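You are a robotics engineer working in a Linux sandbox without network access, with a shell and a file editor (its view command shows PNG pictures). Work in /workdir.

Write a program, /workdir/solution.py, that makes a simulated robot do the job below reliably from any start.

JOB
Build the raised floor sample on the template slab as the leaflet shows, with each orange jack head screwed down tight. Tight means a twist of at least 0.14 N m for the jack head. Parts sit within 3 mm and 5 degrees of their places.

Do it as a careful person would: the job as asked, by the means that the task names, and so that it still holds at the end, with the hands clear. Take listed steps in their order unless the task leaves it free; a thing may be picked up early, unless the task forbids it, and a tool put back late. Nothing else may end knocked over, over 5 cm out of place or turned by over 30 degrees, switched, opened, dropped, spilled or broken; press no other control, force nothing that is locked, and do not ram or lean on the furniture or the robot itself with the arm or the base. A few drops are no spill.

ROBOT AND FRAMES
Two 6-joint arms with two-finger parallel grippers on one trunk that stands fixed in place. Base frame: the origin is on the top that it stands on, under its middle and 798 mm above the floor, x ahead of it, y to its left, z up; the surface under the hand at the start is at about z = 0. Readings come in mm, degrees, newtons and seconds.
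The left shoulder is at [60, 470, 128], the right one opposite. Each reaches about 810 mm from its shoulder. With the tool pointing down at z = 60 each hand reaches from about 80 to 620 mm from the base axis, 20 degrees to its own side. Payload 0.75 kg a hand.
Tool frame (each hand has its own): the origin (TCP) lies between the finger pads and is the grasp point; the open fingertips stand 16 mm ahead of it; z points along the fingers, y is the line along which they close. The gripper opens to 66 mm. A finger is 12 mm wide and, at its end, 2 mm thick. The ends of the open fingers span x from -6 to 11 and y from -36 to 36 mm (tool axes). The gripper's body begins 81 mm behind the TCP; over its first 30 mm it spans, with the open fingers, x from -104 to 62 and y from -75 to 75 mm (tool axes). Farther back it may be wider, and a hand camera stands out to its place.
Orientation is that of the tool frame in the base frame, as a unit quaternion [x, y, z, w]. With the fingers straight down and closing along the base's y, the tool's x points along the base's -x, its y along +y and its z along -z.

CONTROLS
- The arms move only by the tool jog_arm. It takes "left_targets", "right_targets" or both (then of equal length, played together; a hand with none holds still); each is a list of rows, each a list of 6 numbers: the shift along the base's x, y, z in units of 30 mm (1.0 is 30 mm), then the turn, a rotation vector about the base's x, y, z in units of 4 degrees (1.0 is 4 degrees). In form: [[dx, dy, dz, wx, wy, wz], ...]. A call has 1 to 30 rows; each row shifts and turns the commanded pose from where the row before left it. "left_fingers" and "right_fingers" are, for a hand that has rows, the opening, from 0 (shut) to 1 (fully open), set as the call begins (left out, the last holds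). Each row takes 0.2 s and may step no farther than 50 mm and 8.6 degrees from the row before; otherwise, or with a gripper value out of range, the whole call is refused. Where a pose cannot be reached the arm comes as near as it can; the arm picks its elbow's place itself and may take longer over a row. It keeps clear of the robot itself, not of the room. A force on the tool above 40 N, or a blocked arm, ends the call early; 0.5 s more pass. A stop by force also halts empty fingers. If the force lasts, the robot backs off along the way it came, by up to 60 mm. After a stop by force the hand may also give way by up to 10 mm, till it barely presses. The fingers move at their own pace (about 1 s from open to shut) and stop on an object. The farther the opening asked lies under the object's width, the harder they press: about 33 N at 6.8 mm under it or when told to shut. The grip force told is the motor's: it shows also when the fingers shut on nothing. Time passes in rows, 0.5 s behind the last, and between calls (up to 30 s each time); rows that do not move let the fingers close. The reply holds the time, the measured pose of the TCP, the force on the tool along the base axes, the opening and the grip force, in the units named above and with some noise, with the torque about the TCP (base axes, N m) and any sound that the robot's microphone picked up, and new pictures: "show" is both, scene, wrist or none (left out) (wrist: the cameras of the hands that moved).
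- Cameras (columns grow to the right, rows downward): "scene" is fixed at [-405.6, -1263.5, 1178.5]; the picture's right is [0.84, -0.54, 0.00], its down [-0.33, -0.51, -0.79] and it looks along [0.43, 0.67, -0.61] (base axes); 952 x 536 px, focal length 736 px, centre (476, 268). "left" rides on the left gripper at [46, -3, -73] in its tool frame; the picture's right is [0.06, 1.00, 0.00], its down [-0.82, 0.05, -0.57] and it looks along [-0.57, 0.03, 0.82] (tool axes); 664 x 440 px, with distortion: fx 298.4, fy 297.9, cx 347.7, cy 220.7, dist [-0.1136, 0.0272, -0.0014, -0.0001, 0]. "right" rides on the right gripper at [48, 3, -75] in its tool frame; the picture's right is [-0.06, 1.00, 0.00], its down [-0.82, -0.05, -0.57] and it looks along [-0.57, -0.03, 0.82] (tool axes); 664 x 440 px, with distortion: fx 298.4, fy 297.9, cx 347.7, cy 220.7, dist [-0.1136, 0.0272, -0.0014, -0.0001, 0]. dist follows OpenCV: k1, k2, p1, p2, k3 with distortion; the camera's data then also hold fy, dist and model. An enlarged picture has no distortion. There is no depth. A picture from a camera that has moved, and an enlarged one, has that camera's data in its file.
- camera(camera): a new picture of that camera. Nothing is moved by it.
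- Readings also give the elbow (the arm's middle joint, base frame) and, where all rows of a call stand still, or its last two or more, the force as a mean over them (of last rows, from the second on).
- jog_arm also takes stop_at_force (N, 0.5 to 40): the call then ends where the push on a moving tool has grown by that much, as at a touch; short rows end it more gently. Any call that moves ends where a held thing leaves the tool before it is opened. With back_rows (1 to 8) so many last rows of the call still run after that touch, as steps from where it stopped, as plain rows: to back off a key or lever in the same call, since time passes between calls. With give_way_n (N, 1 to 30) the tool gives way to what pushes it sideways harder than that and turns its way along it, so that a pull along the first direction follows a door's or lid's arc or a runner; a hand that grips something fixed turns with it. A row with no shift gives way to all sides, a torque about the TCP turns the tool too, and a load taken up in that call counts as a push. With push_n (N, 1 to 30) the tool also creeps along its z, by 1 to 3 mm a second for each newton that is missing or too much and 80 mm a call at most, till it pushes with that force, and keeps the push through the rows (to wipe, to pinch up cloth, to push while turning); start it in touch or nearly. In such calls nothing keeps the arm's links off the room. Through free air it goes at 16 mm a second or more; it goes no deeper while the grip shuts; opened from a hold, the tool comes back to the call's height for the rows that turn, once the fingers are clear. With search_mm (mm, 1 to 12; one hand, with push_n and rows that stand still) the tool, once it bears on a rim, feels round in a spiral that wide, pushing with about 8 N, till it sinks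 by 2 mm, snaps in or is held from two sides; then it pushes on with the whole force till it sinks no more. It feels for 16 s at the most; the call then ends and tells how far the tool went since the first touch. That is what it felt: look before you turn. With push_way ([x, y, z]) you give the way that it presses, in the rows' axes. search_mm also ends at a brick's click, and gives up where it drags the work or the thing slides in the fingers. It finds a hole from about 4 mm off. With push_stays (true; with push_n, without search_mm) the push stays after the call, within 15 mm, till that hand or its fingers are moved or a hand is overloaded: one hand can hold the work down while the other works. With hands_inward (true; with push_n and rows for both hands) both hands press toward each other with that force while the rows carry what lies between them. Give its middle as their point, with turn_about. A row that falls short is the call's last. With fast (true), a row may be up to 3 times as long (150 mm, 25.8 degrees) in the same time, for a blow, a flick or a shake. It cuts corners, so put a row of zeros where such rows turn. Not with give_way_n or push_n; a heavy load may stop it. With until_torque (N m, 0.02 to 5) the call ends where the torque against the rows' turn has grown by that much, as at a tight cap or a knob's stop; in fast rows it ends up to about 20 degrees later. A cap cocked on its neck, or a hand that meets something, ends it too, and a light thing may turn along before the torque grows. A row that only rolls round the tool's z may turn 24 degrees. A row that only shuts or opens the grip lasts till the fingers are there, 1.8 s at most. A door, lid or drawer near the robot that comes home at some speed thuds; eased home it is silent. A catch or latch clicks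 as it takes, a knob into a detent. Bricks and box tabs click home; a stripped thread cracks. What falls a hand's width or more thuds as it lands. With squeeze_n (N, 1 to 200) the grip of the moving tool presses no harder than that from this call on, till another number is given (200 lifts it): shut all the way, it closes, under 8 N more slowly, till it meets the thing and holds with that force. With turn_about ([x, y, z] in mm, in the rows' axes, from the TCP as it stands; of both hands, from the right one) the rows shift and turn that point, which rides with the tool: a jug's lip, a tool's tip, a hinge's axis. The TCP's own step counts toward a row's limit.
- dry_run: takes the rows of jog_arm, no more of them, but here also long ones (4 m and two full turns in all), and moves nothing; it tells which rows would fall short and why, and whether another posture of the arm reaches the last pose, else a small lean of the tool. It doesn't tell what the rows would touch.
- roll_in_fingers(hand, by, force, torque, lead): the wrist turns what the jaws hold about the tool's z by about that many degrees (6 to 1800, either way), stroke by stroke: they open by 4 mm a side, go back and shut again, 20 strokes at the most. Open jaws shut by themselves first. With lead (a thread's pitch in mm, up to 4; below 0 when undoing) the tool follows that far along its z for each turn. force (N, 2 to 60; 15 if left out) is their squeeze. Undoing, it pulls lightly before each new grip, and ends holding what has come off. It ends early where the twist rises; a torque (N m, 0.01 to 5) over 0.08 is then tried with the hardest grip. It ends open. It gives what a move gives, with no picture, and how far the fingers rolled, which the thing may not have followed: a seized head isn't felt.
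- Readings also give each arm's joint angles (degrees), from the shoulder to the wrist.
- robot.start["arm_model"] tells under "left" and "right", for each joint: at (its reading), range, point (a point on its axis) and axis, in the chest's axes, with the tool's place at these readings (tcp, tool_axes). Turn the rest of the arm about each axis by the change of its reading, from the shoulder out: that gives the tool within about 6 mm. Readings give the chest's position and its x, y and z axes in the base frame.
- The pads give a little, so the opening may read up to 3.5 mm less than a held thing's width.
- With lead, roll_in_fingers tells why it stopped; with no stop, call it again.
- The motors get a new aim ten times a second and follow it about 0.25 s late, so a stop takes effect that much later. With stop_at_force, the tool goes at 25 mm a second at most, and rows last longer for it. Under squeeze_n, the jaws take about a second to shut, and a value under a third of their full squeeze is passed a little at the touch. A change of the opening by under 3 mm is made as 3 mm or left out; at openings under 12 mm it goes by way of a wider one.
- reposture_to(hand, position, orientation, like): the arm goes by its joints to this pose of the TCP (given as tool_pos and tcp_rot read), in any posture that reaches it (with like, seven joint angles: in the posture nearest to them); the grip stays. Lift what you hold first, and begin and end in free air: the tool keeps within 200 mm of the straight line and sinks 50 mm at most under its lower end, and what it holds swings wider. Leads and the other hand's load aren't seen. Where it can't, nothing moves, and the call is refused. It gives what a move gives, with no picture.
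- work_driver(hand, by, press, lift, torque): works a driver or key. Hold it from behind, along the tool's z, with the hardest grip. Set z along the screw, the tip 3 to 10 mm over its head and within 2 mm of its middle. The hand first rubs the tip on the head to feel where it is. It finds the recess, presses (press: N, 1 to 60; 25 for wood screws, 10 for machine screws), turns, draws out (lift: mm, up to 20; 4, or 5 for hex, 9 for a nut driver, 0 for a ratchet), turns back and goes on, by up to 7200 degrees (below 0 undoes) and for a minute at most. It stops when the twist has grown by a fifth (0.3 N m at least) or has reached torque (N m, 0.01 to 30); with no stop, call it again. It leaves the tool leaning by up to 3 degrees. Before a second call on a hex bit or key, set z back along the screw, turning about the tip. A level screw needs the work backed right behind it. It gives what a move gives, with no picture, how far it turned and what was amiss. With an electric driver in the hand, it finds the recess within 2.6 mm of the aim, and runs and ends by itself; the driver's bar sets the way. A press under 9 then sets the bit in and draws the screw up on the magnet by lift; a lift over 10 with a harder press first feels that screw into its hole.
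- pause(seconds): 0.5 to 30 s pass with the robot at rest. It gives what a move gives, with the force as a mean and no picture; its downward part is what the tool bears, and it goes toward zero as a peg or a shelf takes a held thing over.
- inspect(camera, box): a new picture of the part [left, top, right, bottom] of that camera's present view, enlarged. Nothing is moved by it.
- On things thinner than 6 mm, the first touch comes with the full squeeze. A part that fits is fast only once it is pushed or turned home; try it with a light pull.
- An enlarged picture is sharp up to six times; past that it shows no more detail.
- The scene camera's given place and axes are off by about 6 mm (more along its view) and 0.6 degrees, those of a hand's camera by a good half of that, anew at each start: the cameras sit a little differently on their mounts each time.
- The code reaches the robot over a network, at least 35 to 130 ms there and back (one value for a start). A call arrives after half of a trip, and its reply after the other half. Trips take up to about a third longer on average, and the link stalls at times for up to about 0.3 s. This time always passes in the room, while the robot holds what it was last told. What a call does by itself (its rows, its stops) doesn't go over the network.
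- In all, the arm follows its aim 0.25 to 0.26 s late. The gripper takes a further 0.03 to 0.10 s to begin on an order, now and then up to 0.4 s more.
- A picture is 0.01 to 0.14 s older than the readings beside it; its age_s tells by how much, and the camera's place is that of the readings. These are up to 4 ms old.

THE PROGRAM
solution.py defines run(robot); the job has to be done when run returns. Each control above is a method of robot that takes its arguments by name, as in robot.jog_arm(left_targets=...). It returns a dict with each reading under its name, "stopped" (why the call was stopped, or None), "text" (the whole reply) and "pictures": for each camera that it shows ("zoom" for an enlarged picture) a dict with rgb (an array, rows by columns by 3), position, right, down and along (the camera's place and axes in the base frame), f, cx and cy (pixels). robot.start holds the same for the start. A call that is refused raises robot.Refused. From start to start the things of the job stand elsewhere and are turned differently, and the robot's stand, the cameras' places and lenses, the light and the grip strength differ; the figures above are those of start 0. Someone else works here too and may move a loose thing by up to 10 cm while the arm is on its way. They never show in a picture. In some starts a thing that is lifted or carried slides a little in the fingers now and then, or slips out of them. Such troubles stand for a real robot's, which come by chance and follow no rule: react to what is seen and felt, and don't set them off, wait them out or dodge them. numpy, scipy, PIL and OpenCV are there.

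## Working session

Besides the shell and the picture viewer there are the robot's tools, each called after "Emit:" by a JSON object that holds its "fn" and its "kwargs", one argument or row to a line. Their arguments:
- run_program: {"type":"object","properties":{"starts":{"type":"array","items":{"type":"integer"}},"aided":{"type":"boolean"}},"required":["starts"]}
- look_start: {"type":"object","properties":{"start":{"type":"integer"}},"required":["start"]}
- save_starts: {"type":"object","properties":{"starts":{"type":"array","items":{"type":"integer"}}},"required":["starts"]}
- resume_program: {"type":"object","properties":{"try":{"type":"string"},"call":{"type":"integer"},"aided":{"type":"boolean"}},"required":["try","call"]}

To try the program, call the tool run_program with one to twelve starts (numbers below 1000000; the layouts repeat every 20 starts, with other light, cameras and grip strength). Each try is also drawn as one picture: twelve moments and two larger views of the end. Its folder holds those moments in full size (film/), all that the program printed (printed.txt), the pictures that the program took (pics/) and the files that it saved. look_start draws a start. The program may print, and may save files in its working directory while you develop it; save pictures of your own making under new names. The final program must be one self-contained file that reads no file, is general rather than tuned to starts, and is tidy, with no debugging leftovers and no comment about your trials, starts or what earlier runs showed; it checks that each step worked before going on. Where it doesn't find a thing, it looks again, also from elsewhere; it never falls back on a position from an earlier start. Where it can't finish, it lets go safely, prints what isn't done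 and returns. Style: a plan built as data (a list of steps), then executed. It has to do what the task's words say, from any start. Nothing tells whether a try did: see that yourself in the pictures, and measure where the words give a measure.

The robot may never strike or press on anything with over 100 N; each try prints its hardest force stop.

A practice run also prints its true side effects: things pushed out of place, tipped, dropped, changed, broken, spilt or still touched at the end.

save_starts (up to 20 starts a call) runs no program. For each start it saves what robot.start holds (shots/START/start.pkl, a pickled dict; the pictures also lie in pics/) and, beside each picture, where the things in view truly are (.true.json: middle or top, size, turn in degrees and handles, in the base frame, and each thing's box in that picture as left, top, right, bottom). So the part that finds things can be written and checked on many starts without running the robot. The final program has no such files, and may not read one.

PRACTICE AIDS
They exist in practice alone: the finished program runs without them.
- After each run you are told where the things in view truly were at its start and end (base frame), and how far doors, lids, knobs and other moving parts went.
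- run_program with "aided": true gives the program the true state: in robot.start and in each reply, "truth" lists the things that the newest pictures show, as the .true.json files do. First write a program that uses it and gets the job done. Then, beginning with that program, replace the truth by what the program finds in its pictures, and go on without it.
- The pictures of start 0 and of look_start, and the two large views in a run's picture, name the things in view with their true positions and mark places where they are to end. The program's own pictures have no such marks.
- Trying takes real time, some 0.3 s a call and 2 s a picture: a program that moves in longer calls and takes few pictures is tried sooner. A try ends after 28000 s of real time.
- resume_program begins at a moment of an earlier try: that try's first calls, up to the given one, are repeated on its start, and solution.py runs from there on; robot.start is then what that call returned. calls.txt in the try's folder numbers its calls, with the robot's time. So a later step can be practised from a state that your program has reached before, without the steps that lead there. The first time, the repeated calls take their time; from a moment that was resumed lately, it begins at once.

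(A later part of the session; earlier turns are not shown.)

```bash
cd /workdir && cat src/a_geom.py src/b_solid.py src/c_parts.py src/d_fit.py
```

```text
"""Builds the raised floor sample: feet into the slab, heads into the feet, battens, floorboards.

The hand cameras do the measuring. Solid models of the parts are fitted to the edges in their
pictures; the slab serves as the gauge against which each arm's readings are corrected.
Lengths are in mm, angles in degrees, poses are 4 x 4 matrices in the base frame.
"""
import itertools
from dataclasses import dataclass

import cv2
import numpy as np
from scipy import ndimage
from scipy.optimize import least_squares, linear_sum_assignment
from scipy.spatial import ConvexHull
from scipy.spatial.transform import Rotation


class Mishap(Exception):
    """A step did not go as it should; it may be tried again."""


# ---------------------------------------------------------------- poses

UP = np.array([0.0, 0.0, 1.0])


def rot(vector):
    """Rotation matrix of a rotation vector in degrees."""
    return cv2.Rodrigues(np.radians(np.array(vector, float)))[0]


def rotvec(matrix):
    return np.degrees(Rotation.from_matrix(matrix[:3, :3]).as_rotvec())


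def pose(position=(0, 0, 0), rotation=np.eye(3)):
    result = np.eye(4)
    result[:3, :3], result[:3, 3] = rotation, position
    return result


def flat(x, y, z, yaw=0.0):
    return pose((x, y, z), rot((0, 0, yaw)))


def inv(T):
    return pose(-T[:3, :3].T @ T[:3, 3], T[:3, :3].T)


def apply(T, points):
    return np.asarray(points, float) @ T[:3, :3].T + T[:3, 3]


def shifted(T, offset):
    return pose(T[:3, 3] + offset, T[:3, :3])


def raised(T, height):
    return shifted(T, UP * height)


def motion(step, pivot):
    """The shift step[:3] together with the turn step[3:] about the pivot."""
    R = rot(step[3:])
    return pose(pivot + step[:3] - R @ pivot, R)


def nudged(T, step):
    return motion(step, T[:3, 3]) @ T


def difference(A, B):
    """The shift and the turn that lead from pose B to pose A."""
    return np.r_[A[:3, 3] - B[:3, 3], rotvec(A[:3, :3] @ B[:3, :3].T)]


def norm(vector):
    return float(np.linalg.norm(vector))


def unit(vectors):
    return vectors / np.maximum(np.linalg.norm(vectors, axis=-1, keepdims=True), 1e-9)


def yaw_of(T):
    return float(np.degrees(np.arctan2(T[1, 0], T[0, 0])))


def tilt_of(T):
    return float(np.degrees(np.arccos(np.clip(T[2, 2], -1, 1))))


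def wrap(angle, period=360.0):
    return (angle + period / 2) % period - period / 2


# ---------------------------------------------------------------- solid models

PINE, CONCRETE, TEAL, BENCH, ORANGE, WALNUT, BLACK, HOLE, FINGER, UNKNOWN = range(10)
COLOURS = np.array([(205, 168, 112), (150, 142, 135), (75, 115, 110), (140, 80, 45), (215, 85, 40),
                    (145, 88, 52), (42, 41, 43), (28, 20, 12), (36, 33, 32), (100, 100, 100)], float)


class Block:
    """A convex solid, given by its corners."""

    def __init__(self, corners, material, edges=True):
        self.corners = corners = np.asarray(corners, float)
        hull = ConvexHull(corners)
        planes = np.unique(hull.equations.round(5) + 0.0, axis=0)
        self.normals, self.offsets, self.material = planes[:, :3], planes[:, 3], material
        self.centre = (corners.min(0) + corners.max(0)) / 2
        self.radius = np.linalg.norm(corners - self.centre, axis=1).max()
        on = np.abs(corners @ self.normals.T + self.offsets) < 0.01
        self.lines = [(corners[i], corners[j]) for i, j in itertools.combinations(hull.vertices, 2)
                      if edges and (on[i] & on[j]).sum() >= 2]

    def hit(self, eye, rays):
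        """Distance along each ray to the surface (inf for a miss), and the normal there."""
        slope = rays @ self.normals.T
        t = -(self.normals @ eye + self.offsets) / np.where(np.abs(slope) < 1e-9, 1e-9, slope)
        enter = np.where(slope <= -1e-9, t, -np.inf)
        near, far = enter.max(1), np.where(slope > -1e-9, t, np.inf).min(1)
        return np.where((near < far) & (near > 0), near, np.inf), self.normals[enter.argmax(1)]

    def outline(self, eye, pitch):
        return [line_samples(a, b, eye, pitch) for a, b in self.lines]


class Round:
    """An upright cylinder."""

    def __init__(self, x, y, r, z0, z1, material, edges=True):
        self.axis, self.r, self.z, self.material, self.edges = np.array([x, y], float), r, (z0, z1), material, edges
        self.centre, self.radius = np.array([x, y, (z0 + z1) / 2]), np.hypot(r, (z1 - z0) / 2)
        self.corners = np.array([(x + r * np.cos(a), y + r * np.sin(a), z) for a in np.arange(16) * np.pi / 8
                                 for z in self.z])

    def hit(self, eye, rays):
        o, d = eye[:2] - self.axis, rays[:, :2]
        a, b = np.maximum((d * d).sum(1), 1e-12), d @ o
        square = b * b - a * (o @ o - self.r ** 2)
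        root = np.sqrt(np.maximum(square, 0))
        ends = (np.array(self.z) - eye[2]) / np.where(np.abs(rays[:, 2:]) < 1e-9, 1e-9, rays[:, 2:])
        side, cap = (-b - root) / a, ends.min(1)
        near, far = np.maximum(side, cap), np.minimum((-b + root) / a, ends.max(1))
        radial = np.c_[(o + side[:, None] * d) / self.r, np.zeros(len(d))]
        normal = np.where((side > cap)[:, None], radial, -np.sign(rays[:, 2:]) * UP)
        return np.where((square > 0) & (near < far) & (near > 0), near, np.inf), normal

    def outline(self, eye, pitch):
        if not self.edges:
            return []
        count = int(np.clip(2 * np.pi * self.r / (pitch * norm(eye - self.centre)), 16, 160))
        angle = np.arange(count) * 2 * np.pi / count
        ring, along = np.c_[np.cos(angle), np.sin(angle)], np.c_[-np.sin(angle), np.cos(angle), np.zeros(count)]
        tall = self.z[1] - self.z[0] > 1
        curves = [(np.c_[self.axis + self.r * ring, np.full(count, z)], along) for z in self.z[0 if tall else 1:]]
        o = eye[:2] - self.axis
        if tall and norm(o) > self.r:
            for side in (-1, 1):
                a = np.arctan2(o[1], o[0]) + side * np.arccos(self.r / norm(o))
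                foot = self.axis + self.r * np.array([np.cos(a), np.sin(a)])
                curves.append(line_samples(np.r_[foot, self.z[0]], np.r_[foot, self.z[1]], eye, pitch))
        return curves


def box(x, y, z, material, edges=True):
    return Block(list(itertools.product(x, y, z)), material, edges)


def line_samples(a, b, eye, pitch):
    """Points on a line, evenly spread as seen from the eye, and its direction at each."""
    da, db = norm(a - eye), norm(b - eye)
    count = int(np.clip(norm((a - eye) / da - (b - eye) / db) / pitch + 0.5, 0, 300))
    s = (np.arange(count) + 0.5) / max(count, 1)
    s = s * da / (s * da + (1 - s) * db)
    return a + s[:, None] * (b - a), np.tile(unit(b - a), (count, 1))


def cast(scene, eye, rays):
    """What each unit ray meets first in a list of (solids, pose): distance, material, normal, list index."""
    depth, material = np.full(len(rays), np.inf), np.full(len(rays), UNKNOWN)
    normal, owner = np.zeros((len(rays), 3)), np.full(len(rays), -1)
    for index, (solids, T) in enumerate(scene):
        local_eye, local_rays = apply(inv(T), eye), rays @ T[:3, :3]
        for solid in solids:
            to = solid.centre - local_eye
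            clear = to @ to - solid.radius ** 2
            some = np.flatnonzero(local_rays @ to > np.sqrt(clear)) if clear > 0 else np.arange(len(rays))
            if len(some):
                t, n = solid.hit(local_eye, local_rays[some])
                nearer = t < depth[some]
                some = some[nearer]
                depth[some], material[some], owner[some] = t[nearer], solid.material, index
                normal[some] = n[nearer] @ T[:3, :3].T
    return depth, material, normal, owner


# Each model stands on z = 0 with its long side along x; the slab's origin is the middle of its top.
POCKETS = [(x, y) for x in (-60.0, 60.0) for y in (-95.0, 95.0)]
POCKET_DEPTH, POCKET_HALF, SLAB_HEIGHT, MAT_HEIGHT = 6.0, 30.65, 26.0, 9.0
FINGERTIP = np.array([4.1, 0.0, 15.7])


def slab_solids(length=138.9, width=103.85):
    xs = np.array([-width, -60 - POCKET_HALF, -60 + POCKET_HALF, 60 - POCKET_HALF, 60 + POCKET_HALF, width])
    ys = np.array([-length, -95 - POCKET_HALF, -95 + POCKET_HALF, 95 - POCKET_HALF, 95 + POCKET_HALF, length])
    z = (-POCKET_DEPTH, 0)
    return ([box((-105, 105), (-140, 140), (-SLAB_HEIGHT, -POCKET_DEPTH), CONCRETE)]
            + [box(x, (-length, length), z, PINE) for x in xs.reshape(3, 2)]
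            + [box(x, y, z, PINE) for x in xs[1:5].reshape(2, 2) for y in ys.reshape(3, 2)])


def hole(x, r, z):
    return Round(x, 0, r, z - 0.05, z + 0.02, HOLE)


def finger_wedges(opening, length, margin=0.0):
    """The ends of both fingers in the tool frame, grown by the margin."""
    return [Block([(x, side * (opening / 2 + y), FINGERTIP[2] + margin - back) for back in (0, length)
                   for x in (FINGERTIP[0] - 4.9 - 0.17 * back - margin, FINGERTIP[0] + 4.9 + 0.255 * back + margin)
                   for y in (-margin, 1.85 + 0.265 * back + margin)], FINGER) for side in (-1, 1)]


def finger_cover(opening, margin=2.0):
    """Solids that cover all that the hand's camera sees of the fingers."""
    return finger_wedges(opening, 84, margin) + [
        Block([(x + margin, side * (opening / 2 + y), z) for y in (-margin, 30)
               for x, z in ((18, -30), (27, -42), (35, -54), (31, -68), (0, -68))], FINGER) for side in (-1, 1)]


@dataclass(eq=False)
class Kind:
    """A kind of thing: how it looks, how it may lie, how it is held and how it joins the others."""
    name: str
    solids: list
    material: int
    symmetry: float             # a turn about its own z that leaves it as it was
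    face: float                 # the height of its broadest outline
    tumbles: tuple = ()         # turns that bring it from upright into its other resting poses
    width: float = 0.0          # between the fingers
    hold: float = 0.0           # the height at which it is taken ...
    pad: tuple = (0, 0, 0)      # ... by this point of the fingers
    offsets: tuple = (0,)       # how far from its middle it may be taken
    lean: float = 45.0          # how far the hand may lean over it
    depth: float = 0.0          # how far it slides into its seat
    push: float = 3.5           # the force at which it counts as down
    drop: float = 2.0           # how much of that may be left when the fingers open
    sockets: tuple = ((0, 0, 0),)   # its points that come to lie on pegs of the layer below
    pegs: tuple = ()

    def __post_init__(self):
        self.corners = np.vstack([solid.corners for solid in self.solids])
        self.middle = (self.corners.min(0) + self.corners.max(0)) / 2
        self.radius = np.linalg.norm(self.corners - self.middle, axis=1).max()
        self.turns = [flat(0, 0, 0, yaw) for yaw in np.arange(0, 360, self.symmetry)]
        self.round, self.long = self.symmetry < 90, self.symmetry > 90

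    def resting(self, tumble=(0, 0, 0), yaw=0.0):
        """Its pose when it lies on z = 0 with its middle over the origin."""
        R = rot((0, 0, yaw)) @ rot(tumble)
        return pose(np.r_[-(R @ self.middle)[:2], -(self.corners @ R[2]).min()], R)

    def like(self, T, other):
        """Of the poses that look the same as T, the one turned most like the other."""
        R = T[:3, :3].T @ other[:3, :3]
        angle = np.degrees(np.arctan2(R[1, 0] - R[0, 1], R[0, 0] + R[1, 1]))
        return T @ flat(0, 0, 0, angle if self.round else angle - wrap(angle, self.symmetry))


SLAB = Kind("slab", slab_solids(), PINE, symmetry=180, face=SLAB_HEIGHT,
            pegs=tuple((x, y, -POCKET_DEPTH) for x, y in POCKETS))
FOOT = Kind("jack foot", [box((-30, 30), (-30, 30), (0, 4), BLACK), Round(0, 0, 21, 4, 39.8, BLACK),
                          hole(0, 15.2, 39.8)],
            BLACK, symmetry=90, face=10, tumbles=((0, 104, 0),),
            width=41, hold=26, depth=POCKET_DEPTH, pegs=((0, 0, 33),))
HEAD = Kind("jack head", [Round(0, 0, 13.3, 1, 20.5, ORANGE), Round(0, 0, 26, 20.5, 34, ORANGE),
                          Round(0, 0, 6, 34, 49, ORANGE)],
            ORANGE, symmetry=30, face=28, tumbles=((0, 57, 0), (0, 90, 0), (0, 138, 0)),
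            width=51.5, hold=27, depth=7, drop=2.5, pegs=((0, 0, 34),))
BATTEN = Kind("batten", [box((-125, 125), (-18, 18), (0, 29.6), PINE), hole(-95, 6.75, 29.6), hole(95, 6.75, 29.6),
                         Round(-28.5, 0, 4, 29.6, 42.6, PINE, False), Round(28.5, 0, 4, 29.6, 42.6, PINE, False)],
              PINE, symmetry=180, face=22, tumbles=((90, 0, 0),),
              width=35.5, hold=17, pad=(2, 0, 4), offsets=(0, -15), lean=30, depth=18, push=7, drop=3,
              sockets=((-95, 0, 0), (95, 0, 0)), pegs=((-28.5, 0, 30), (28.5, 0, 30)))
BOARD = Kind("floorboard", [box((-88, 88), (-27.5, 27.5), (0, 14.6), WALNUT), hole(-60, 4.4, 14.6), hole(60, 4.4, 14.6)],
             WALNUT, symmetry=180, face=12,
             width=54, hold=11, pad=(4, 0, 12), offsets=(0, -15, -30), lean=38, depth=15, push=5, drop=10,
             sockets=((-60, 0, 0), (60, 0, 0)))
LAYERS = [SLAB, FOOT, HEAD, BATTEN, BOARD]
THREAD_PITCH, THREAD_LENGTH = 4.0, 12.4

# What the slab lies on and the leaflet that stands behind it, in the slab's frame.
GROUND = [box((-150, 450), (-430, 430), (-35, -26), TEAL), box((-400, 900), (-700, 900), (-60, -35), BENCH, False)]
LEAFLET = [box((243 + 0.4 * z, 440), (-210, 210), (-26, z - 6), UNKNOWN, False) for z in range(0, 260, 20)]

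# ---------------------------------------------------------------- fitting models to pictures


def tone(rgb):
    """Colour as two log ratios, which shade hardly changes, and a lightly weighted log brightness."""
    logs = np.log(rgb + 14.0)
    return np.stack([logs[..., 0] - logs[..., 1], logs[..., 2] - logs[..., 1], 0.25 * logs.mean(-1)], -1)


TONES = tone(COLOURS)


class View:
    """A picture without distortion, and the pose T of its camera."""

    def __init__(self, picture, gains=1.0):
        self.f, self.centre = picture["f"], np.array([picture["cx"], picture["cy"]]) - 0.5
        axes = np.c_[picture["right"], picture["down"], picture["along"]]
        self.T = pose(picture["position"], Rotation.from_matrix(axes).as_matrix())
        self.image = cv2.GaussianBlur((picture["rgb"] * gains).astype(np.float32), (0, 0), 1.0)
        self.size = np.array(self.image.shape[1::-1])
        self.blind = []

    @property
    def eye(self):
        return self.T[:3, 3]

    def project(self, points):
        local = apply(inv(self.T), points)
        return self.centre + self.f * local[..., :2] / np.maximum(local[..., 2:], 1e-3)

    def rays(self, pixels):
        xy = (np.asarray(pixels, float) - self.centre) / self.f
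        return unit(np.concatenate([xy, np.ones_like(xy[..., :1])], -1)) @ self.T[:3, :3].T

    def on_level(self, pixels, z):
        rays = self.rays(pixels)
        return self.eye + rays * (z - self.eye[2]) / np.minimum(rays[..., 2:], -1e-3)

    def inside(self, pixels, margin=4):
        return ((pixels > margin) & (pixels < self.size - 1 - margin)).all(-1)

    def sample(self, pixels):
        grid = pixels.astype(np.float32)
        colours = cv2.remap(self.image, grid[..., 0], grid[..., 1], cv2.INTER_CUBIC, borderMode=cv2.BORDER_REPLICATE)
        return np.maximum(colours, 0)

    def hidden(self, pixels):
        """Which pixels the hand covers; its solids are kept in the camera's frame."""
        return cast([(solids, self.T @ T) for solids, T in self.blind], self.eye, self.rays(pixels))[3] >= 0


@dataclass
class Edges:
    """Points where a model should show an edge in a view, and the edges found across each of them."""
    view: View
    points: np.ndarray
    across: np.ndarray
    start: np.ndarray
    worth: np.ndarray
    offsets: np.ndarray
    merits: np.ndarray


def find_edges(view, bodies, others, reach, spacing):
    """Look up to reach pixels to either side of every visible edge of the bodies."""
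    points, along = [np.zeros((0, 3))], [np.zeros((0, 3))]
    for solids, T in bodies:
        eye = apply(inv(T), view.eye)
        for solid in solids:
            for p, d in solid.outline(eye, spacing / view.f):
                points.append(apply(T, p))
                along.append(d @ T[:3, :3].T)
    points, along = np.vstack(points), np.vstack(along)
    pixels = view.project(points)
    keep = view.inside(pixels) & ((points - view.eye) @ view.T[:3, 2] > 20)
    points, along, pixels = points[keep], along[keep], pixels[keep]
    along = unit(view.project(points + 0.1 * along) - pixels)
    across = np.c_[-along[:, 1], along[:, 0]]
    distance = np.linalg.norm(points - view.eye, axis=1)
    sides = [cast(bodies + others, view.eye, view.rays(pixels + s * across)) for s in (-0.2, 0.2, -2.5, 2.5)]
    (d0, m0, n0, _), (d1, m1, n1, _) = sides[:2]
    near = 0.5 + 4 * np.sqrt(distance / view.f)
    keep = (np.abs(np.minimum(d0, d1) - distance) < near) & ~view.hidden(pixels)
    with np.errstate(invalid="ignore"):
        keep &= (m0 != m1) | ((n0 * n1).sum(1) < 0.7) | (np.abs(d0 - d1) > near)
    alone = np.all([(a[1] == b[1]) & ((a[2] * b[2]).sum(1) > 0.5) for a, b in zip(sides[:2], sides[2:])], axis=0)
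    if not keep.any():
        return None
    points, pixels, along, across, m0, m1, alone = (a[keep] for a in (points, pixels, along, across, m0, m1, alone))
    span = np.arange(-int(reach) - 4, int(reach) + 5)
    line = pixels[:, None] + span[:, None] * across[:, None]
    profile = sum(view.sample(line + s * along[:, None]) for s in (-2.0, 0.0, 2.0)) / 3
    slope = np.linalg.norm(profile[:, 2:] - profile[:, :-2], axis=2)
    before, here, after = slope[:, 1:-3], slope[:, 2:-2], slope[:, 3:-1]
    peak = (here >= before) & (here > after) & view.inside(line[:, 3:-3], 2)
    offsets = span[3:-3] + 0.5 * (before - after) / np.minimum(before - 2 * here + after, -1e-6) * peak
    tones = tone(profile)
    change = tones[:, 6:] - tones[:, :-6]
    wanted = TONES[m1] - TONES[m0]
    contrast = np.linalg.norm(wanted, axis=1)
    agreement = np.maximum((change * unit(wanted)[:, None]).sum(2), 0)
    coloured = (np.minimum(agreement / np.minimum(0.5 * contrast + 1e-6, 0.25)[:, None], 1)
                * agreement / (np.linalg.norm(change, axis=2) + 1e-6))
    crease = (contrast < 0.13) | (m0 == UNKNOWN) | (m1 == UNKNOWN)
    strength = here / (here + 0.04 * profile[:, 3:-3].mean(2) + 3)
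    merits = peak * strength ** 2 * np.where(crease[:, None], 0.4, coloured)
    best = np.argsort(-merits, axis=1)[:, :5]
    return Edges(view, points, across, pixels, np.where(crease, 0.4, 1.0) * np.where(alone, 1.0, 0.15),
                 np.take_along_axis(offsets, best, 1), np.take_along_axis(merits, best, 1))


def edge_terms(edges, M, pivot, width):
    """For the model moved by M: each point's way to its edge, the trust in it and its derivative."""
    view, points = edges.view, apply(M, edges.points)
    pixels = view.project(points)
    ways = edges.offsets - ((pixels - edges.start) * edges.across).sum(1)[:, None]
    weights = edges.merits * np.exp(-0.5 * (ways / width) ** 2)
    total = weights.sum(1)
    way = (weights * ways).sum(1) / (total + 1e-12)
    gradient = np.c_[view.f * edges.across, -((pixels - view.centre) * edges.across).sum(1)] @ view.T[:3, :3].T
    gradient /= ((points - view.eye) @ view.T[:3, 2])[:, None]
    return way, total / (total + 0.12), np.c_[gradient, np.radians(np.cross(points - pivot, gradient))]


@dataclass
class Fit:
    """The motion that lays a model on the pictures, and how well they bear it out."""
    M: np.ndarray
    support: float
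    count: float
    information: np.ndarray


def fit(views, bodies, others, spread, pivot, reach, spacing=6.0):
    """Move the bodies as one, within the given spread (shifts, then turns about the pivot), onto their edges.

    reach is how far from its place in the pictures the model may start, in mm at the bodies.
    """
    prior = np.diag(1.0 / np.square(spread))
    M, found, information = np.eye(4), [], np.zeros((6, 6))
    scales = [view.f / norm(view.eye - bodies[0][1][:3, 3]) for view in views]
    widest = max(reach * max(scales), 4.0)
    stages = max(2, int(np.ceil(np.log(widest / 1.5) / np.log(3))))
    ladder = np.geomspace(widest, 1.5, stages + 1)
    for wide, narrow in zip(ladder, ladder[1:]):
        moved = [(solids, M @ T) for solids, T in bodies]
        found = [(find_edges(view, moved, others, max(1.3 * wide * scale / max(scales), 4), spacing), scale)
                 for view, scale in zip(views, scales)]
        found = [(edges, scale / max(scales)) for edges, scale in found if edges]
        if not found:
            return Fit(M, 0.0, 0.0, information)
        further = np.eye(4)
        for width in np.geomspace(0.7 * wide, 0.6 * narrow, 7):
            centre = apply(further @ M, pivot)
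            information, pull = np.zeros((6, 6)), np.zeros(6)
            for edges, share in found:
                own = max(width * share, 0.9)
                way, trust, J = edge_terms(edges, further, centre, own)
                weighted = J.T * trust * edges.worth / (1.5 * own) ** 2
                information, pull = information + weighted @ J, pull + weighted @ way
            so_far = np.r_[centre - pivot, rotvec(further @ M)]
            further = motion(np.linalg.solve(information + prior, pull - prior @ so_far), centre) @ further
        M = further @ M
    trust = np.concatenate([edge_terms(edges, further, pivot, 1.3)[1] for edges, _ in found])
    weight = np.concatenate([edges.worth for edges, _ in found])
    return Fit(M, float(trust @ weight / weight.sum()), float(trust @ weight), information)
```

```bash
cd /workdir && cat src/d_search.py src/e_arm.py
```

```text
# ---------------------------------------------------------------- finding things in a picture

CELL = 2.5
TABLE = np.array([(150.0, -720.0), (720.0, 720.0)])


def paint(canvas, low, points, value):
    """Fill the outline of the points on a map whose first cell lies at low."""
    cells = np.round((points[:, 1::-1] - low[::-1]) / CELL * 8).astype(np.int32)
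    cv2.fillConvexPoly(canvas, cv2.convexHull(cells), float(value), shift=3)


class Relief:
    """The heights of some bodies over the table, each grown sideways by the margin."""

    def __init__(self, bodies, margin=0.0):
        self.heights = np.zeros(((TABLE[1] - TABLE[0]) / CELL).astype(int), np.float32)
        for corners in sorted((apply(T, solid.corners) for solids, T in bodies for solid in solids),
                              key=lambda corners: corners[:, 2].max()):
            paint(self.heights, TABLE[0], corners, corners[:, 2].max())
        size = 2 * int(margin / CELL) + 1
        self.heights = cv2.dilate(self.heights, cv2.getStructuringElement(cv2.MORPH_ELLIPSE, (size, size)))
        self.levels = np.unique(self.heights)

    def under(self, points):
        cells = np.clip(np.round((points[..., :2] - TABLE[0]) / CELL), 0, np.array(self.heights.shape) - 1).astype(int)
        return self.heights[cells[..., 0], cells[..., 1]]

    def clearance(self, points):
        return float((points[..., 2] - self.under(points)).min())


def evidence(view, material, known, low, high, level):
    """A map of the view on a level: which way the colour comes nearer to the material's, and how near it is."""
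    grid = np.stack(np.meshgrid(*(np.arange(a, b, CELL) for a, b in zip(low, high)), [level], indexing="ij"), -1)
    pixels = view.project(grid[:, :, 0])
    unlike = np.linalg.norm(tone(view.sample(np.clip(pixels, -1, 2000))) - TONES[material], axis=2)
    slope = -np.dstack(np.gradient(cv2.GaussianBlur(unlike, (0, 0), 0.8)))
    slope /= np.linalg.norm(slope, axis=2, keepdims=True) + 0.02
    coarse = pixels[::2, ::2].reshape(-1, 2)
    free = view.inside(coarse)
    free[free] = ~view.hidden(coarse[free]) & (cast(known, view.eye, view.rays(coarse[free]))[3] < 0)
    free = np.kron(free.reshape(pixels[::2, ::2].shape[:2]), np.ones((2, 2)))[:len(pixels), :pixels.shape[1], None]
    return (np.dstack([slope, np.clip(1.5 - unlike / 0.4, -1, 1)]) * free).astype(np.float32)


def stencil(kind, T, eye, level, centre, half):
    """What the evidence around the centre is like if a thing of the kind lies at T."""
    mask = np.zeros((2 * half + 1, 2 * half + 1), np.float32)
    for solid in kind.solids:
        rays = apply(T, solid.corners) - eye
        paint(mask, centre[:2] - half * CELL, eye + rays * (level - eye[2]) / rays[:, 2:], 1)
    slope = np.dstack(np.gradient(cv2.GaussianBlur(mask, (0, 0), 0.8)))
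    return np.dstack([0.7 * slope / np.linalg.norm(slope, axis=2).sum(), 0.3 * mask / mask.sum()]).astype(np.float32)


@dataclass
class Find:
    """A pose at which a thing may lie, with how well its outline and its edges suit the picture."""
    kind: Kind
    T: np.ndarray
    likeness: float
    support: float = 0.0

    @property
    def middle(self):
        return apply(self.T, self.kind.middle)

    @property
    def score(self):
        return (self.likeness + self.support) / 2 - (0.05 if tilt_of(self.T) > 30 else 0.0)


def refit(view, kind, T, others, shift, turn, spin, reach):
    """Fit one thing, starting from T; it may be shifted, tilted and spun by about so much."""
    spread = [shift] * 3 + [turn, turn, 0.01 if kind.round and tilt_of(T) < 20 else spin]
    found = fit([view], [(kind.solids, T)], others, spread, apply(T, kind.middle), reach, 4)
    return found.M @ T, found.support * min(found.count / 15, 1)


def search(view, kind, known, ground, area, most, expected=None, least=0.45):
    """Find things of a kind within the area. The known bodies are passed over; the ground bears things."""
    step = min(np.degrees(8 / kind.radius), 18)
    yaws = [0] if kind.round else np.arange(0, kind.symmetry - step / 2, step)
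    half, play, level = int(1.3 * kind.radius / CELL) + 3, 8, MAT_HEIGHT + kind.face
    rim = half + play
    field = evidence(view, kind.material, known, area[0] - rim * CELL, area[1] + (rim + 1) * CELL, level)
    relief = Relief(known + ground)
    core = kind.middle + 0.3 * (kind.corners - kind.middle)

    def place(cell):
        return np.r_[area[0] + CELL * cell, level]

    def along_sight(point, z):
        return view.eye + (point - view.eye) * (z - view.eye[2]) / (point[2] - view.eye[2])

    def alighted(T, cell):
        """The resting pose T on the line of sight through the cell, as low as the things under it allow."""
        for z in relief.levels:
            there = shifted(T, np.r_[along_sight(place(cell), z + kind.face)[:2], z])
            if z > 130 or relief.under(apply(there, core)).max() <= z:
                break
        return there

    def scores(T, cell):
        patch = field[cell[0]:cell[0] + 2 * rim + 1, cell[1]:cell[1] + 2 * rim + 1]
        return cv2.matchTemplate(patch, stencil(kind, T, view.eye, level, place(cell), half), cv2.TM_CCORR)

    def matched(T, cell):
        table = scores(alighted(T, cell), cell)
        best = np.unravel_index(table.argmax(), table.shape)
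        return Find(kind, alighted(T, cell + best - play), float(table.max()))

    def fitted(guess):
        T, support = refit(view, kind, guess.T, known + ground, 5, 3, 8, 9)
        cell = cell_of(T)
        return Find(kind, T, float(scores(T, cell)[play - 1:play + 2, play - 1:play + 2].max()), support)

    def cell_of(T):
        cell = np.round((along_sight(apply(T, kind.middle), level)[:2] - area[0]) / CELL).astype(int)
        return np.clip(cell, 0, np.array(field.shape[:2]) - 2 * rim - 1)

    blurred = cv2.GaussianBlur(field, (0, 0), 1.0)
    rough = np.max([cv2.matchTemplate(blurred, stencil(kind, kind.resting(yaw=yaw), UP * 1e5, 0, np.zeros(3), half),
                                      cv2.TM_CCORR) for yaw in yaws], axis=0)[play:-play, play:-play]
    peaks = np.argwhere((rough == ndimage.maximum_filter(rough, int(1.2 * kind.radius / CELL))) & (rough > least / 2))
    finds = [] if expected is None else [fitted(Find(kind, expected, 0.0))]
    for cell in sorted(peaks, key=lambda cell: -rough[tuple(cell)])[:most]:
        ways = [[kind.resting(yaw=yaw) for yaw in yaws]]
        ways += [[kind.resting(tumble, yaw) for yaw in np.arange(0, 360, step)] for tumble in kind.tumbles]
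        tried = []
        for way in ways:
            guess = max((matched(T, cell) for T in way), key=lambda find: find.likeness)
            if guess.likeness > max([least] + [find.likeness - 0.03 for find in tried]):
                tried.append(fitted(guess))
            if guess.likeness < least - 0.15 or any(find.score > 0.75 for find in tried):
                break
        finds += sorted(tried, key=lambda find: find.score)[-1:]
    return sorted(finds, key=lambda find: -find.score)


# ---------------------------------------------------------------- arms

UPPER_ARM, FOREARM, HAND = np.array([60.0, 0.0, 300.0]), 300.0, 200.0
JOINT_RANGE = np.array([(-172, 172), (-100, 67), (33, 174), (-172, 172), (12, 123), (-170, 170)], float)
DOWN, FULL_OPENING = rot((0, 180, 0)), 66.0


def about_y(angle):
    return rot((0, angle, 0))


def about_z(angle):
    return rot((0, 0, angle))


def forward(q, shoulder):
    """The tool's pose at the joint angles q."""
    upper = about_z(q[0]) @ about_y(q[1])
    lower = upper @ about_y(q[2])
    hand = lower @ about_z(q[3]) @ about_y(q[4]) @ about_z(q[5])
    return pose(shoulder + upper @ UPPER_ARM + FOREARM * lower[:, 2] + HAND * hand[:, 2], hand)


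def backward(T, shoulder):
    """Joint angles for a pose of the tool, elbow up; out of reach, those of the stretched arm."""
    wrist = T[:3, 3] - HAND * T[:3, 2] - shoulder
    upper, bend = norm(UPPER_ARM), np.degrees(np.arctan2(UPPER_ARM[0], UPPER_ARM[2]))
    span = min(norm(wrist), upper + FOREARM)
    at_shoulder, at_elbow = np.degrees(np.arccos(np.clip([
        (upper ** 2 + span ** 2 - FOREARM ** 2) / (2 * upper * span),
        (upper ** 2 + FOREARM ** 2 - span ** 2) / (2 * upper * FOREARM)], -1, 1)))
    heading, slope = np.degrees([np.arctan2(wrist[1], wrist[0]), np.arctan2(norm(wrist[:2]), wrist[2])])
    q = [heading, slope - at_shoulder - bend, 180 - at_elbow + bend]
    R = (about_z(q[0]) @ about_y(q[1] + q[2])).T @ T[:3, :3]
    return np.r_[q, np.degrees([np.arctan2(R[1, 2], R[0, 2]), np.arccos(np.clip(R[2, 2], -1, 1)),
                                np.arctan2(R[2, 1], -R[2, 0])])]


def pointing(position, yaw=0.0, lean=0.0):
    """A tool pose with the fingers down; at yaw 0 the camera looks along x, and a lean lifts its view."""
    return pose(position, about_z(yaw) @ about_y(-lean) @ DOWN)


@dataclass
class Sighting:
    """Where the camera saw the slab at a reading of the tool, and how surely."""
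    reading: np.ndarray
    slab: np.ndarray
    weight: np.ndarray


class Calibration:
    """How an arm differs from its readings: joint offsets, the place of its base, the camera's mount."""

    SPREAD = np.array([1.0, 1.0, 1.0, 4.0, 3.0, 4.0, 100, 100, 3, 0.5, 0.5, 10, 3.5, 3.5, 6.0, 0.4, 0.4, 0.4])

    def __init__(self, values, shoulder, mount):
        self.values, self.shoulder, self.offsets = values, shoulder, values[:6]
        self.base, self.camera = motion(values[6:12], shoulder), mount @ pose(values[12:15], rot(values[15:]))

    def tool(self, reading):
        return self.base @ forward(backward(reading, self.shoulder) + self.offsets, self.shoulder)

    def joints(self, T):
        return backward(inv(self.base) @ T, self.shoulder) - self.offsets


class Arm:
    """One arm with its camera. Poses are true ones: the calibration turns them into readings and back."""

    def __init__(self, robot, name):
        self.robot, self.name, self.side = robot, name, 1 if name == "left" else -1
        self.shoulder = np.array([60.0, 470.0 * self.side, 128.0])
        self.take(robot.start)
        self.aim, self.lens = self.reading, robot.start["pictures"][name]
        self.mount = inv(self.reading) @ View(self.lens).T
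        self.model = Calibration(np.zeros(len(Calibration.SPREAD)), self.shoulder, self.mount)
        self.sightings, self.fingertips, self.gains = [], None, np.ones(3)

    def take(self, reply):
        turn = Rotation.from_quat(reply[self.name + "_tcp_rot"]).as_matrix()
        self.reading = pose(reply[self.name + "_tool_pos"], turn)
        self.opening, self.thrust = reply[self.name + "_grip_width"], reply[self.name + "_wrist_force"][2]
        self.reply = reply

    @property
    def tool(self):
        return self.model.tool(self.reading)

    def leeway(self, T):
        """How far the joint nearest to its limit stays from it; below zero the pose is out of reach."""
        q = self.model.joints(T)
        return float(min((q - JOINT_RANGE[:, 0]).min(), (JOINT_RANGE[:, 1] - q).min()))

    def within_reach(self, T):
        """The pose, drawn toward the shoulder as far as it takes to reach it."""
        toward = unit((self.shoulder - T[:3, 3] + HAND * T[:3, 2]) * (1, 1, 0))
        for _ in range(60):
            if self.model.joints(T)[2] > JOINT_RANGE[2, 0] + 2:
                break
            T = shifted(T, 4 * toward)
        return T

    def readings(self, start, goal, pace):
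        """Readings on the straight way from one to the true goal, the wrist rolling the way its joint allows."""
        ends = [start, forward(self.model.joints(goal), self.shoulder)]
        rolls = [backward(T, self.shoulder)[5] for T in ends]
        first, last = (T[:3, :3] @ about_z(-roll) for T, roll in zip(ends, rolls))
        swing, shift = rotvec(last @ first.T), ends[1][:3, 3] - start[:3, 3]
        for count in itertools.count(max(1, int(np.ceil(norm(shift) / pace)))):
            way = [pose(start[:3, 3] + s * shift, rot(swing * s) @ first @ about_z(np.interp(s, (0, 1), rolls)))
                   for s in np.linspace(0, 1, count + 1)]
            if max(norm(difference(b, a)[3:]) for a, b in zip(way, way[1:])) <= min(8.4, 1 + pace / 4):
                return way[1:]

    def jog(self, rows, opening=None, **options):
        if opening is not None:
            options[self.name + "_fingers"] = float(np.clip(opening / FULL_OPENING, 0, 1))
        for first in range(0, len(rows), 30):
            self.take(self.robot.jog_arm(**{self.name + "_targets": rows[first:first + 30]}, **options))
            if self.reply["stopped"] or any("out of reach" in key for key in self.reply):
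                self.aim = self.reading
                raise Mishap(f"the {self.name} arm stopped: {self.reply['stopped'] or 'out of reach'}")

    def move(self, *poses, pace=45.0, rest=0, **options):
        """Go through the poses in straight lines, pace mm to a row."""
        way = [self.aim]
        for T in poses:
            way += self.readings(way[-1], T, pace)
        self.aim = way[-1]
        rows = [(difference(b, a) / (30, 30, 30, 4, 4, 4)).tolist() for a, b in zip(way, way[1:])]
        self.jog(rows + [[0.0] * 6] * rest, **options)

    def grip(self, opening):
        self.jog([[0.0] * 6], opening)

    def descend(self, goal):
        """Come down on the goal through free air in stages, making up for the lag that each one shows."""
        bias = np.zeros(6)
        for height in (36, 20, 8, 0, 0):
            self.move(nudged(raised(goal, height), bias), pace=9)
            miss = difference(self.tool, raised(goal, height))
            if height < 30 and miss[2] > 8 and self.thrust > 8:
                raise Mishap("the fingers met something")
            if height == 0 and miss[2] < 1:
                break
            bias -= 0.8 * np.clip(miss, -8, 8)

    def lower(self, goal, rim, push):
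        """Feel down toward the goal, steering while above the rim, till the tool bears with the push.

        Tells how far above the goal it has stopped.
        """
        away = difference(self.tool, goal)
        if away[2] < rim + 14 or norm(away[:2]) > 6:
            self.move(self.within_reach(raised(goal, rim + 26)), pace=20)
        bias, thrusts = np.zeros(6), []
        for level in np.arange(rim + 10, -14 - 1.5 * push, -2.0):
            self.move(nudged(raised(goal, level), bias), pace=5)
            miss = difference(self.tool, goal)
            if thrusts and self.thrust - np.median(thrusts[:8]) > push or miss[2] < -4:
                break
            thrusts.append(self.thrust)
            if miss[2] > rim + 0.5:
                bias -= np.clip(miss, -3, 3) * (0.7, 0.7, 0, 0.5, 0.5, 0.5)
        return miss[2]

    def roll(self, by, torque):
        """Turn what lies between the fingers along its thread; tells whether it came to bear the torque."""
        self.take(self.robot.roll_in_fingers(hand=self.name, by=by, force=15, torque=torque,
                                             lead=float(np.sign(by) * THREAD_PITCH)))
        self.aim = self.reading
        return "torque asked for" in (self.reply["stopped"] or "")

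    def look(self, focus=None, radius=0.0):
        """A view from the hand: all it sees, or enlarged to a ball of that radius around the focus."""
        size = np.array(self.lens["rgb"].shape[1::-1])
        centre, half = size / 2, size / 2
        if focus is not None:
            local = apply(inv(self.tool @ self.model.camera), focus)
            half = size / 2 * np.clip(self.lens["f"] * radius / local[2] / (size[1] / 2), 0.2, 1)
            centre = (self.lens["cx"], self.lens["cy"]) + self.lens["f"] * local[:2] / local[2]
            centre = np.clip(centre, half, size - half)
        box = [int(round(v)) for v in np.r_[centre - half, centre + half]]
        return self.view_of(self.robot.inspect(camera=self.name, box=box)["pictures"]["zoom"])

    def view_of(self, picture):
        view = View(picture, self.gains)
        view.reading, view.T = self.reading, self.tool @ self.model.camera
        view.blind = [(finger_cover(self.opening), inv(self.model.camera))]
        return view

    def balance(self, view):
        """Set the camera's colour gains so that the grey fingers look grey."""
        pixels = np.mgrid[8:view.size[0]:8, 8:view.size[1]:8].reshape(2, -1).T
        fingers = [(finger_wedges(self.opening, 70, -1.5), view.T @ inv(self.model.camera))]
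        colours = view.sample(pixels[cast(fingers, view.eye, view.rays(pixels))[3] >= 0][None])[0]
        gains = self.gains * COLOURS[FINGER] / (np.median(colours, axis=0) + 1)
        self.gains = gains / gains.mean()

    def sight_fingers(self, view):
        """Find the open fingertips before the light slab; this ties the camera to the hand."""
        tips = finger_wedges(self.opening, 22)
        for tip in tips:
            tip.lines = [line for line in tip.lines if max(line[0][2], line[1][2]) > FINGERTIP[2] - 1]
        behind = [([box((-300, 300), (-300, 300), (100, 110), PINE, False)], np.eye(4))]
        view.T, view.blind = self.mount, []
        found = fit([view], [(tips, np.eye(4))], behind, [4, 4, 7, 0.4, 0.4, 0.4], view.eye, 10)
        if found.support > 0.4:
            self.fingertips = apply(inv(self.mount) @ found.M, FINGERTIP)
        return found

    def sight_slab(self, view, slab, others, doubt):
        """Fit the slab in a view whose camera may be turned by doubt degrees."""
        bodies = [(SLAB.solids, slab)]
        reach = 3 + np.radians(doubt) * norm(view.eye - slab[:3, 3])
        view.T = inv(fit([view], bodies, others, [3 * doubt] * 3 + [doubt] * 3, view.eye, reach).M) @ view.T
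        found = fit([view], bodies, others, [20] * 3 + [5] * 3, slab[:3, 3], 4)
        view.T = inv(found.M) @ view.T
        covariance = np.linalg.inv(found.information + 1e-3 * np.eye(6)) + np.diag(np.square([0.2] * 3 + [0.06] * 3))
        return Sighting(view.reading, inv(view.T) @ slab, np.linalg.cholesky(np.linalg.inv(covariance)).T), found

    def calibrate(self, slab):
        """Find the calibration that agrees with all sightings."""
        def misfit(values):
            model = Calibration(values, self.shoulder, self.mount)
            terms = [s.weight @ difference(model.tool(s.reading) @ model.camera @ s.slab, slab) for s in self.sightings]
            if self.fingertips is not None:
                terms.append((apply(model.camera, self.fingertips) - FINGERTIP) / 0.4)
            return np.concatenate([values / Calibration.SPREAD] + terms)

        best = least_squares(misfit, self.model.values, method="lm")
        self.model = Calibration(best.x, self.shoulder, self.mount)
        return best.fun
```

```bash
cd /workdir && cat src/f_site.py src/g_plan.py
```

```text
# ---------------------------------------------------------------- what is known of the table


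@dataclass(eq=False)
class Part:
    kind: Kind
    T: np.ndarray
    place: tuple = None         # where on the slab it sits, once it does

    @property
    def body(self):
        return self.kind.solids, self.T

    @property
    def middle(self):
        return apply(self.T, self.kind.middle)

    @property
    def toppled(self):
        return tilt_of(self.T) > 25


def levelled(T, z):
    return flat(T[0, 3], T[1, 3], z, yaw_of(T))


class Site:
    """The slab, what is built on it and the parts that still lie about."""

    def __init__(self, slab):
        self.slab, self.parts = Part(SLAB, slab, place=(0, 0, 0)), []
        self.ground, self.leaflet = (GROUND, slab), (LEAFLET, slab)

    def loose(self, kind):
        return [part for part in self.parts if part.kind is kind and part.place is None]

    def built(self):
        return [self.slab] + [part for part in self.parts if part.place is not None]

    def at(self, kind, place):
        return next((part for part in self.parts if part.kind is kind and part.place == place), None)

    def bodies(self, *without):
        return [self.ground, self.leaflet] + [part.body for part in [self.slab] + self.parts if part not in without]

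    def seat(self, kind, place):
        """The pose for a part at a place: as drawn, but drawn toward where the pegs below it were seen."""
        below = LAYERS[:LAYERS.index(kind)]
        height = sum(layer.pegs[0][2] for layer in below) - (THREAD_LENGTH if HEAD in below else 0)
        T = self.slab.T @ flat(place[0], place[1], height, place[2])
        pegs = np.vstack([apply(part.T, part.kind.pegs) for part in self.built() if part.kind is below[-1]])
        sockets = apply(T, kind.sockets)
        pegs = pegs[np.linalg.norm(pegs[None] - sockets[:, None], axis=2).argmin(1)]
        shift = np.clip(pegs - sockets, -2, 2) * (0.6, 0.6, 0.3)
        span, skew = sockets[-1] - sockets[0], shift[-1] - shift[0]
        spin = np.degrees(np.cross(span, skew)[2] / max(span @ span, 1))
        return nudged(T, np.r_[shift.mean(0), 0, 0, spin])

    def locate(self, view, part):
        """Follow the slab, which may have slid; returns the correction that the view's pose needs near the part."""
        built = self.built()
        marks = [other for other in built if other is not part]
        fits = []
        for spread, reach in (([2, 2, 1, 0.3, 0.3, 0.4], 5), ([12, 12, 2, 0.3, 0.3, 4], 22)):
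            fits.append(fit([view], [mark.body for mark in marks], self.bodies(*marks), spread, part.middle, reach, 5))
            if fits[-1].support > 0.58:
                break
        found = max(fits, key=lambda one: one.support)
        if found.support < 0.4 or found.count < 25:
            raise Mishap("the slab isn't seen where it was")
        slide = levelled(found.M @ self.slab.T, self.slab.T[2, 3]) @ inv(self.slab.T)
        for other in built:
            other.T = slide @ other.T
        return slide @ inv(found.M)

    def search(self, view, kind, centre, half, most, without=(), expected=None):
        area = np.clip([centre[:2] - half, centre[:2] + half], *TABLE)
        ground = [self.ground] + ([] if kind.material == PINE else [self.slab.body])
        known = [self.leaflet] + [part.body for part in self.parts if part not in without]
        known += [self.slab.body] if kind.material == PINE else []
        return search(view, kind, known, ground, area, most, expected)

    def is_vacant(self, find):
        """Whether no known part takes up the room of the find."""
        core = apply(find.T, find.kind.middle + 0.4 * (find.kind.corners - find.kind.middle))
        heights = Relief([part.body for part in self.parts]).under(np.vstack([core, find.middle]))
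        return (heights > find.middle[2] - 4).mean() < 0.25


# ---------------------------------------------------------------- choosing how to hold things

HOVER, HEADROOM, GAP = 55.0, 25.0, 7.5
CLUTTER_HEIGHT, CLEAR_WIDTH = 58.0, 470.0


def lattice(x, y, z):
    return np.array(list(itertools.product(*(np.linspace(a, b, 1 + int(np.ceil((b - a) / 14))) for a, b in (x, y, z)))))


# Points on the gripper's body, its camera and the wrist, in the tool frame.
HAND_BODY = np.vstack([lattice((-104, 62), (-75, 75), (z, z)) for z in (-81, -111)]
                      + [lattice((x, x), (-24, 24), (z, z)) for x, z in ((63, -61), (76, -80))]
                      + [lattice((-45, 45), (-45, 45), (-200, -200))])


def finger_points(opening):
    wedges = [wedge.corners.reshape(2, 4, 3) for wedge in finger_wedges(opening, 80)]
    return np.vstack([tip + s * (root - tip) for tip, root in wedges for s in np.linspace(0, 1, 11)])


def opening_for(kind):
    return min(kind.width + 2 * GAP, FULL_OPENING)


def grips(kind):
    """The poses of the tool on an upright part, each with what its offset from the middle costs."""
    return [(pose((offset, 0, kind.hold), about_y(-lean) @ DOWN) @ pose(-np.array(kind.pad)), (offset / 15) ** 2)
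            for offset in kind.offsets for lean in np.linspace(-kind.lean, kind.lean, 13)
            if lean >= 0 or not offset]


class Judge:
    """Tells what a pose of a hand costs in lean, reach and nearness to things; inf where it can't be taken."""

    def __init__(self, site, kind, *without):
        self.relief, self.slab = Relief(site.bodies(*without), 3.0), site.slab.T
        self.fingers = finger_points(opening_for(kind))

    def __call__(self, arm, T, rise):
        lean = 180 - tilt_of(T)
        if lean > 52 or abs(T[2, 1]) > 0.25:
            return np.inf
        leeway = arm.leeway(T)
        leeway = min(leeway, arm.leeway(raised(T, rise))) if leeway > 0 else leeway
        if leeway <= 0:
            return np.inf
        points = apply(T, HAND_BODY)
        beside = np.abs(apply(inv(self.slab), points)[:, 1]) > CLEAR_WIDTH
        body = (points[:, 2] - np.maximum(self.relief.under(points), beside * CLUTTER_HEIGHT)).min()
        fingers = self.relief.clearance(apply(T, self.fingers))
        if body < 2 or fingers < -4:
            return np.inf
        return ((lean / 15) ** 2 + 40 * T[2, 1] ** 2 + 0.3 * max(15 - leeway, 0) + max(3 - fingers, 0)
                + 0.2 * max(18 - body, 0) + abs(arm.model.joints(T)[5]) / 300)

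    def blindness(self, T):
        """What it costs that the camera looks away from the slab."""
        inward = (self.slab[:3, 3] - T[:3, 3])[:2]
        return (1 + unit(T[:2, 0]) @ unit(inward)) * min(norm(inward) / 60, 1.5)


@dataclass
class Way:
    """How a part gets to its seat: which arm takes it, by which grip, and the tool's pose at both ends."""
    cost: float
    part: Part = None
    arm: "Arm" = None
    grip: np.ndarray = None
    pick: np.ndarray = None
    put: np.ndarray = None


def cheapest(options):
    return min(options, key=lambda option: option[0])


def picks(site, arms, part):
    """For each arm and grip, the cost and the pose of the best way to take the part, once it is upright."""
    judge = Judge(site, part.kind, part)
    T = flat(*part.middle[:2], MAT_HEIGHT + 30) if part.toppled else part.T
    tools = [[T @ turn @ grip for turn in part.kind.turns] for grip, _ in grips(part.kind)]
    return [cheapest((judge(arm, tool, HOVER - 15), tool) for tool in ways) for arm in arms for ways in tools]


def puts(site, arms, kind, seat, *without):
    """For each arm and grip, the cost and the pose of the best way to hold a part in the seat."""
    judge = Judge(site, kind, *without, *[part for part in site.built() if part.kind is kind is BOARD])
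    return [cheapest((judge(arm, tool, kind.depth + 15) + judge.blindness(tool) + cost, tool)
                     for tool in (seat @ turn @ grip for turn in kind.turns))
            for arm in arms for grip, cost in grips(kind)]


def best_way(part, arms, takings, puttings):
    choices = [(arm, grip) for arm in arms for grip, _ in grips(part.kind)]
    return min((Way(taking[0] + putting[0], part, arm, grip, taking[1], putting[1])
                for (arm, grip), taking, putting in zip(choices, takings, puttings)), key=lambda way: way.cost)


def allot(site, arms, kind, places):
    """Share the loose parts out among the places that are still open; returns the way to the first place."""
    parts = site.loose(kind)
    takings = [picks(site, arms, part) for part in parts]
    puttings = [puts(site, arms, kind, site.seat(kind, place), *parts) for place in places[:len(parts)]]
    ways = [[best_way(part, arms, taking, putting) for part, taking in zip(parts, takings)] for putting in puttings]
    costs = [[min(way.cost, 100) for way in row] for row in ways]
    return ways[0][linear_sum_assignment(costs)[1][0]]


def righting(site, arms, part):
    """The way to take a toppled part so that the hand can stand it up."""
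    judge, grasp, axis = Judge(site, part.kind, part), apply(part.T, (0, 0, part.kind.hold)), part.T[:3, 2]
    heading = np.degrees(np.arctan2(axis[1], axis[0]))
    tools = [pointing(grasp, heading + turn, lean) for turn in (0, 180) for lean in range(-45, 46, 5)]
    return min((Way(judge(arm, tool, HOVER - 15) + ((180 - tilt_of(inv(part.T) @ tool)) / 15) ** 2,
                    part, arm, inv(part.T) @ tool, tool) for arm in arms for tool in tools), key=lambda way: way.cost)


def setting_down(site, arm, part, held):
    """The tool's pose for putting a held part on a free piece of the mat, as upright as it can be."""
    kind, grip = part.kind, inv(held)
    judge, relief = Judge(site, kind, part), Relief(site.bodies(part), 20.0)
    outline = lattice(*zip(kind.corners.min(0) * (1, 1, 0), kind.corners.max(0) * (1, 1, 0)))
    spots = [site.ground[1] @ flat(x, y, -SLAB_HEIGHT, yaw) for x in range(-90, 201, 30)
             for y in range(-380, 381, 30) for yaw in range(0, 360, 45)]
    spots = [T for T in spots if np.abs(relief.under(apply(T, outline)) - MAT_HEIGHT).max() < 1]
    spots.sort(key=lambda T: norm(T[:3, 3] - part.middle))
    lean, hinge = 180 - tilt_of(grip), unit(np.cross(UP, grip[:3, 2]))
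    options = [(np.inf, None)]
    for left in {max(lean - most, 0) for most in (30, 38, 45, 50)}:
        lying = kind.resting(hinge * left)
        options += [(judge(arm, tool, 30) + left + norm(difference(tool, arm.tool)) / 150, tool)
                    for tool in (T @ lying @ grip for T in spots[:300])]
    return cheapest(options)
```

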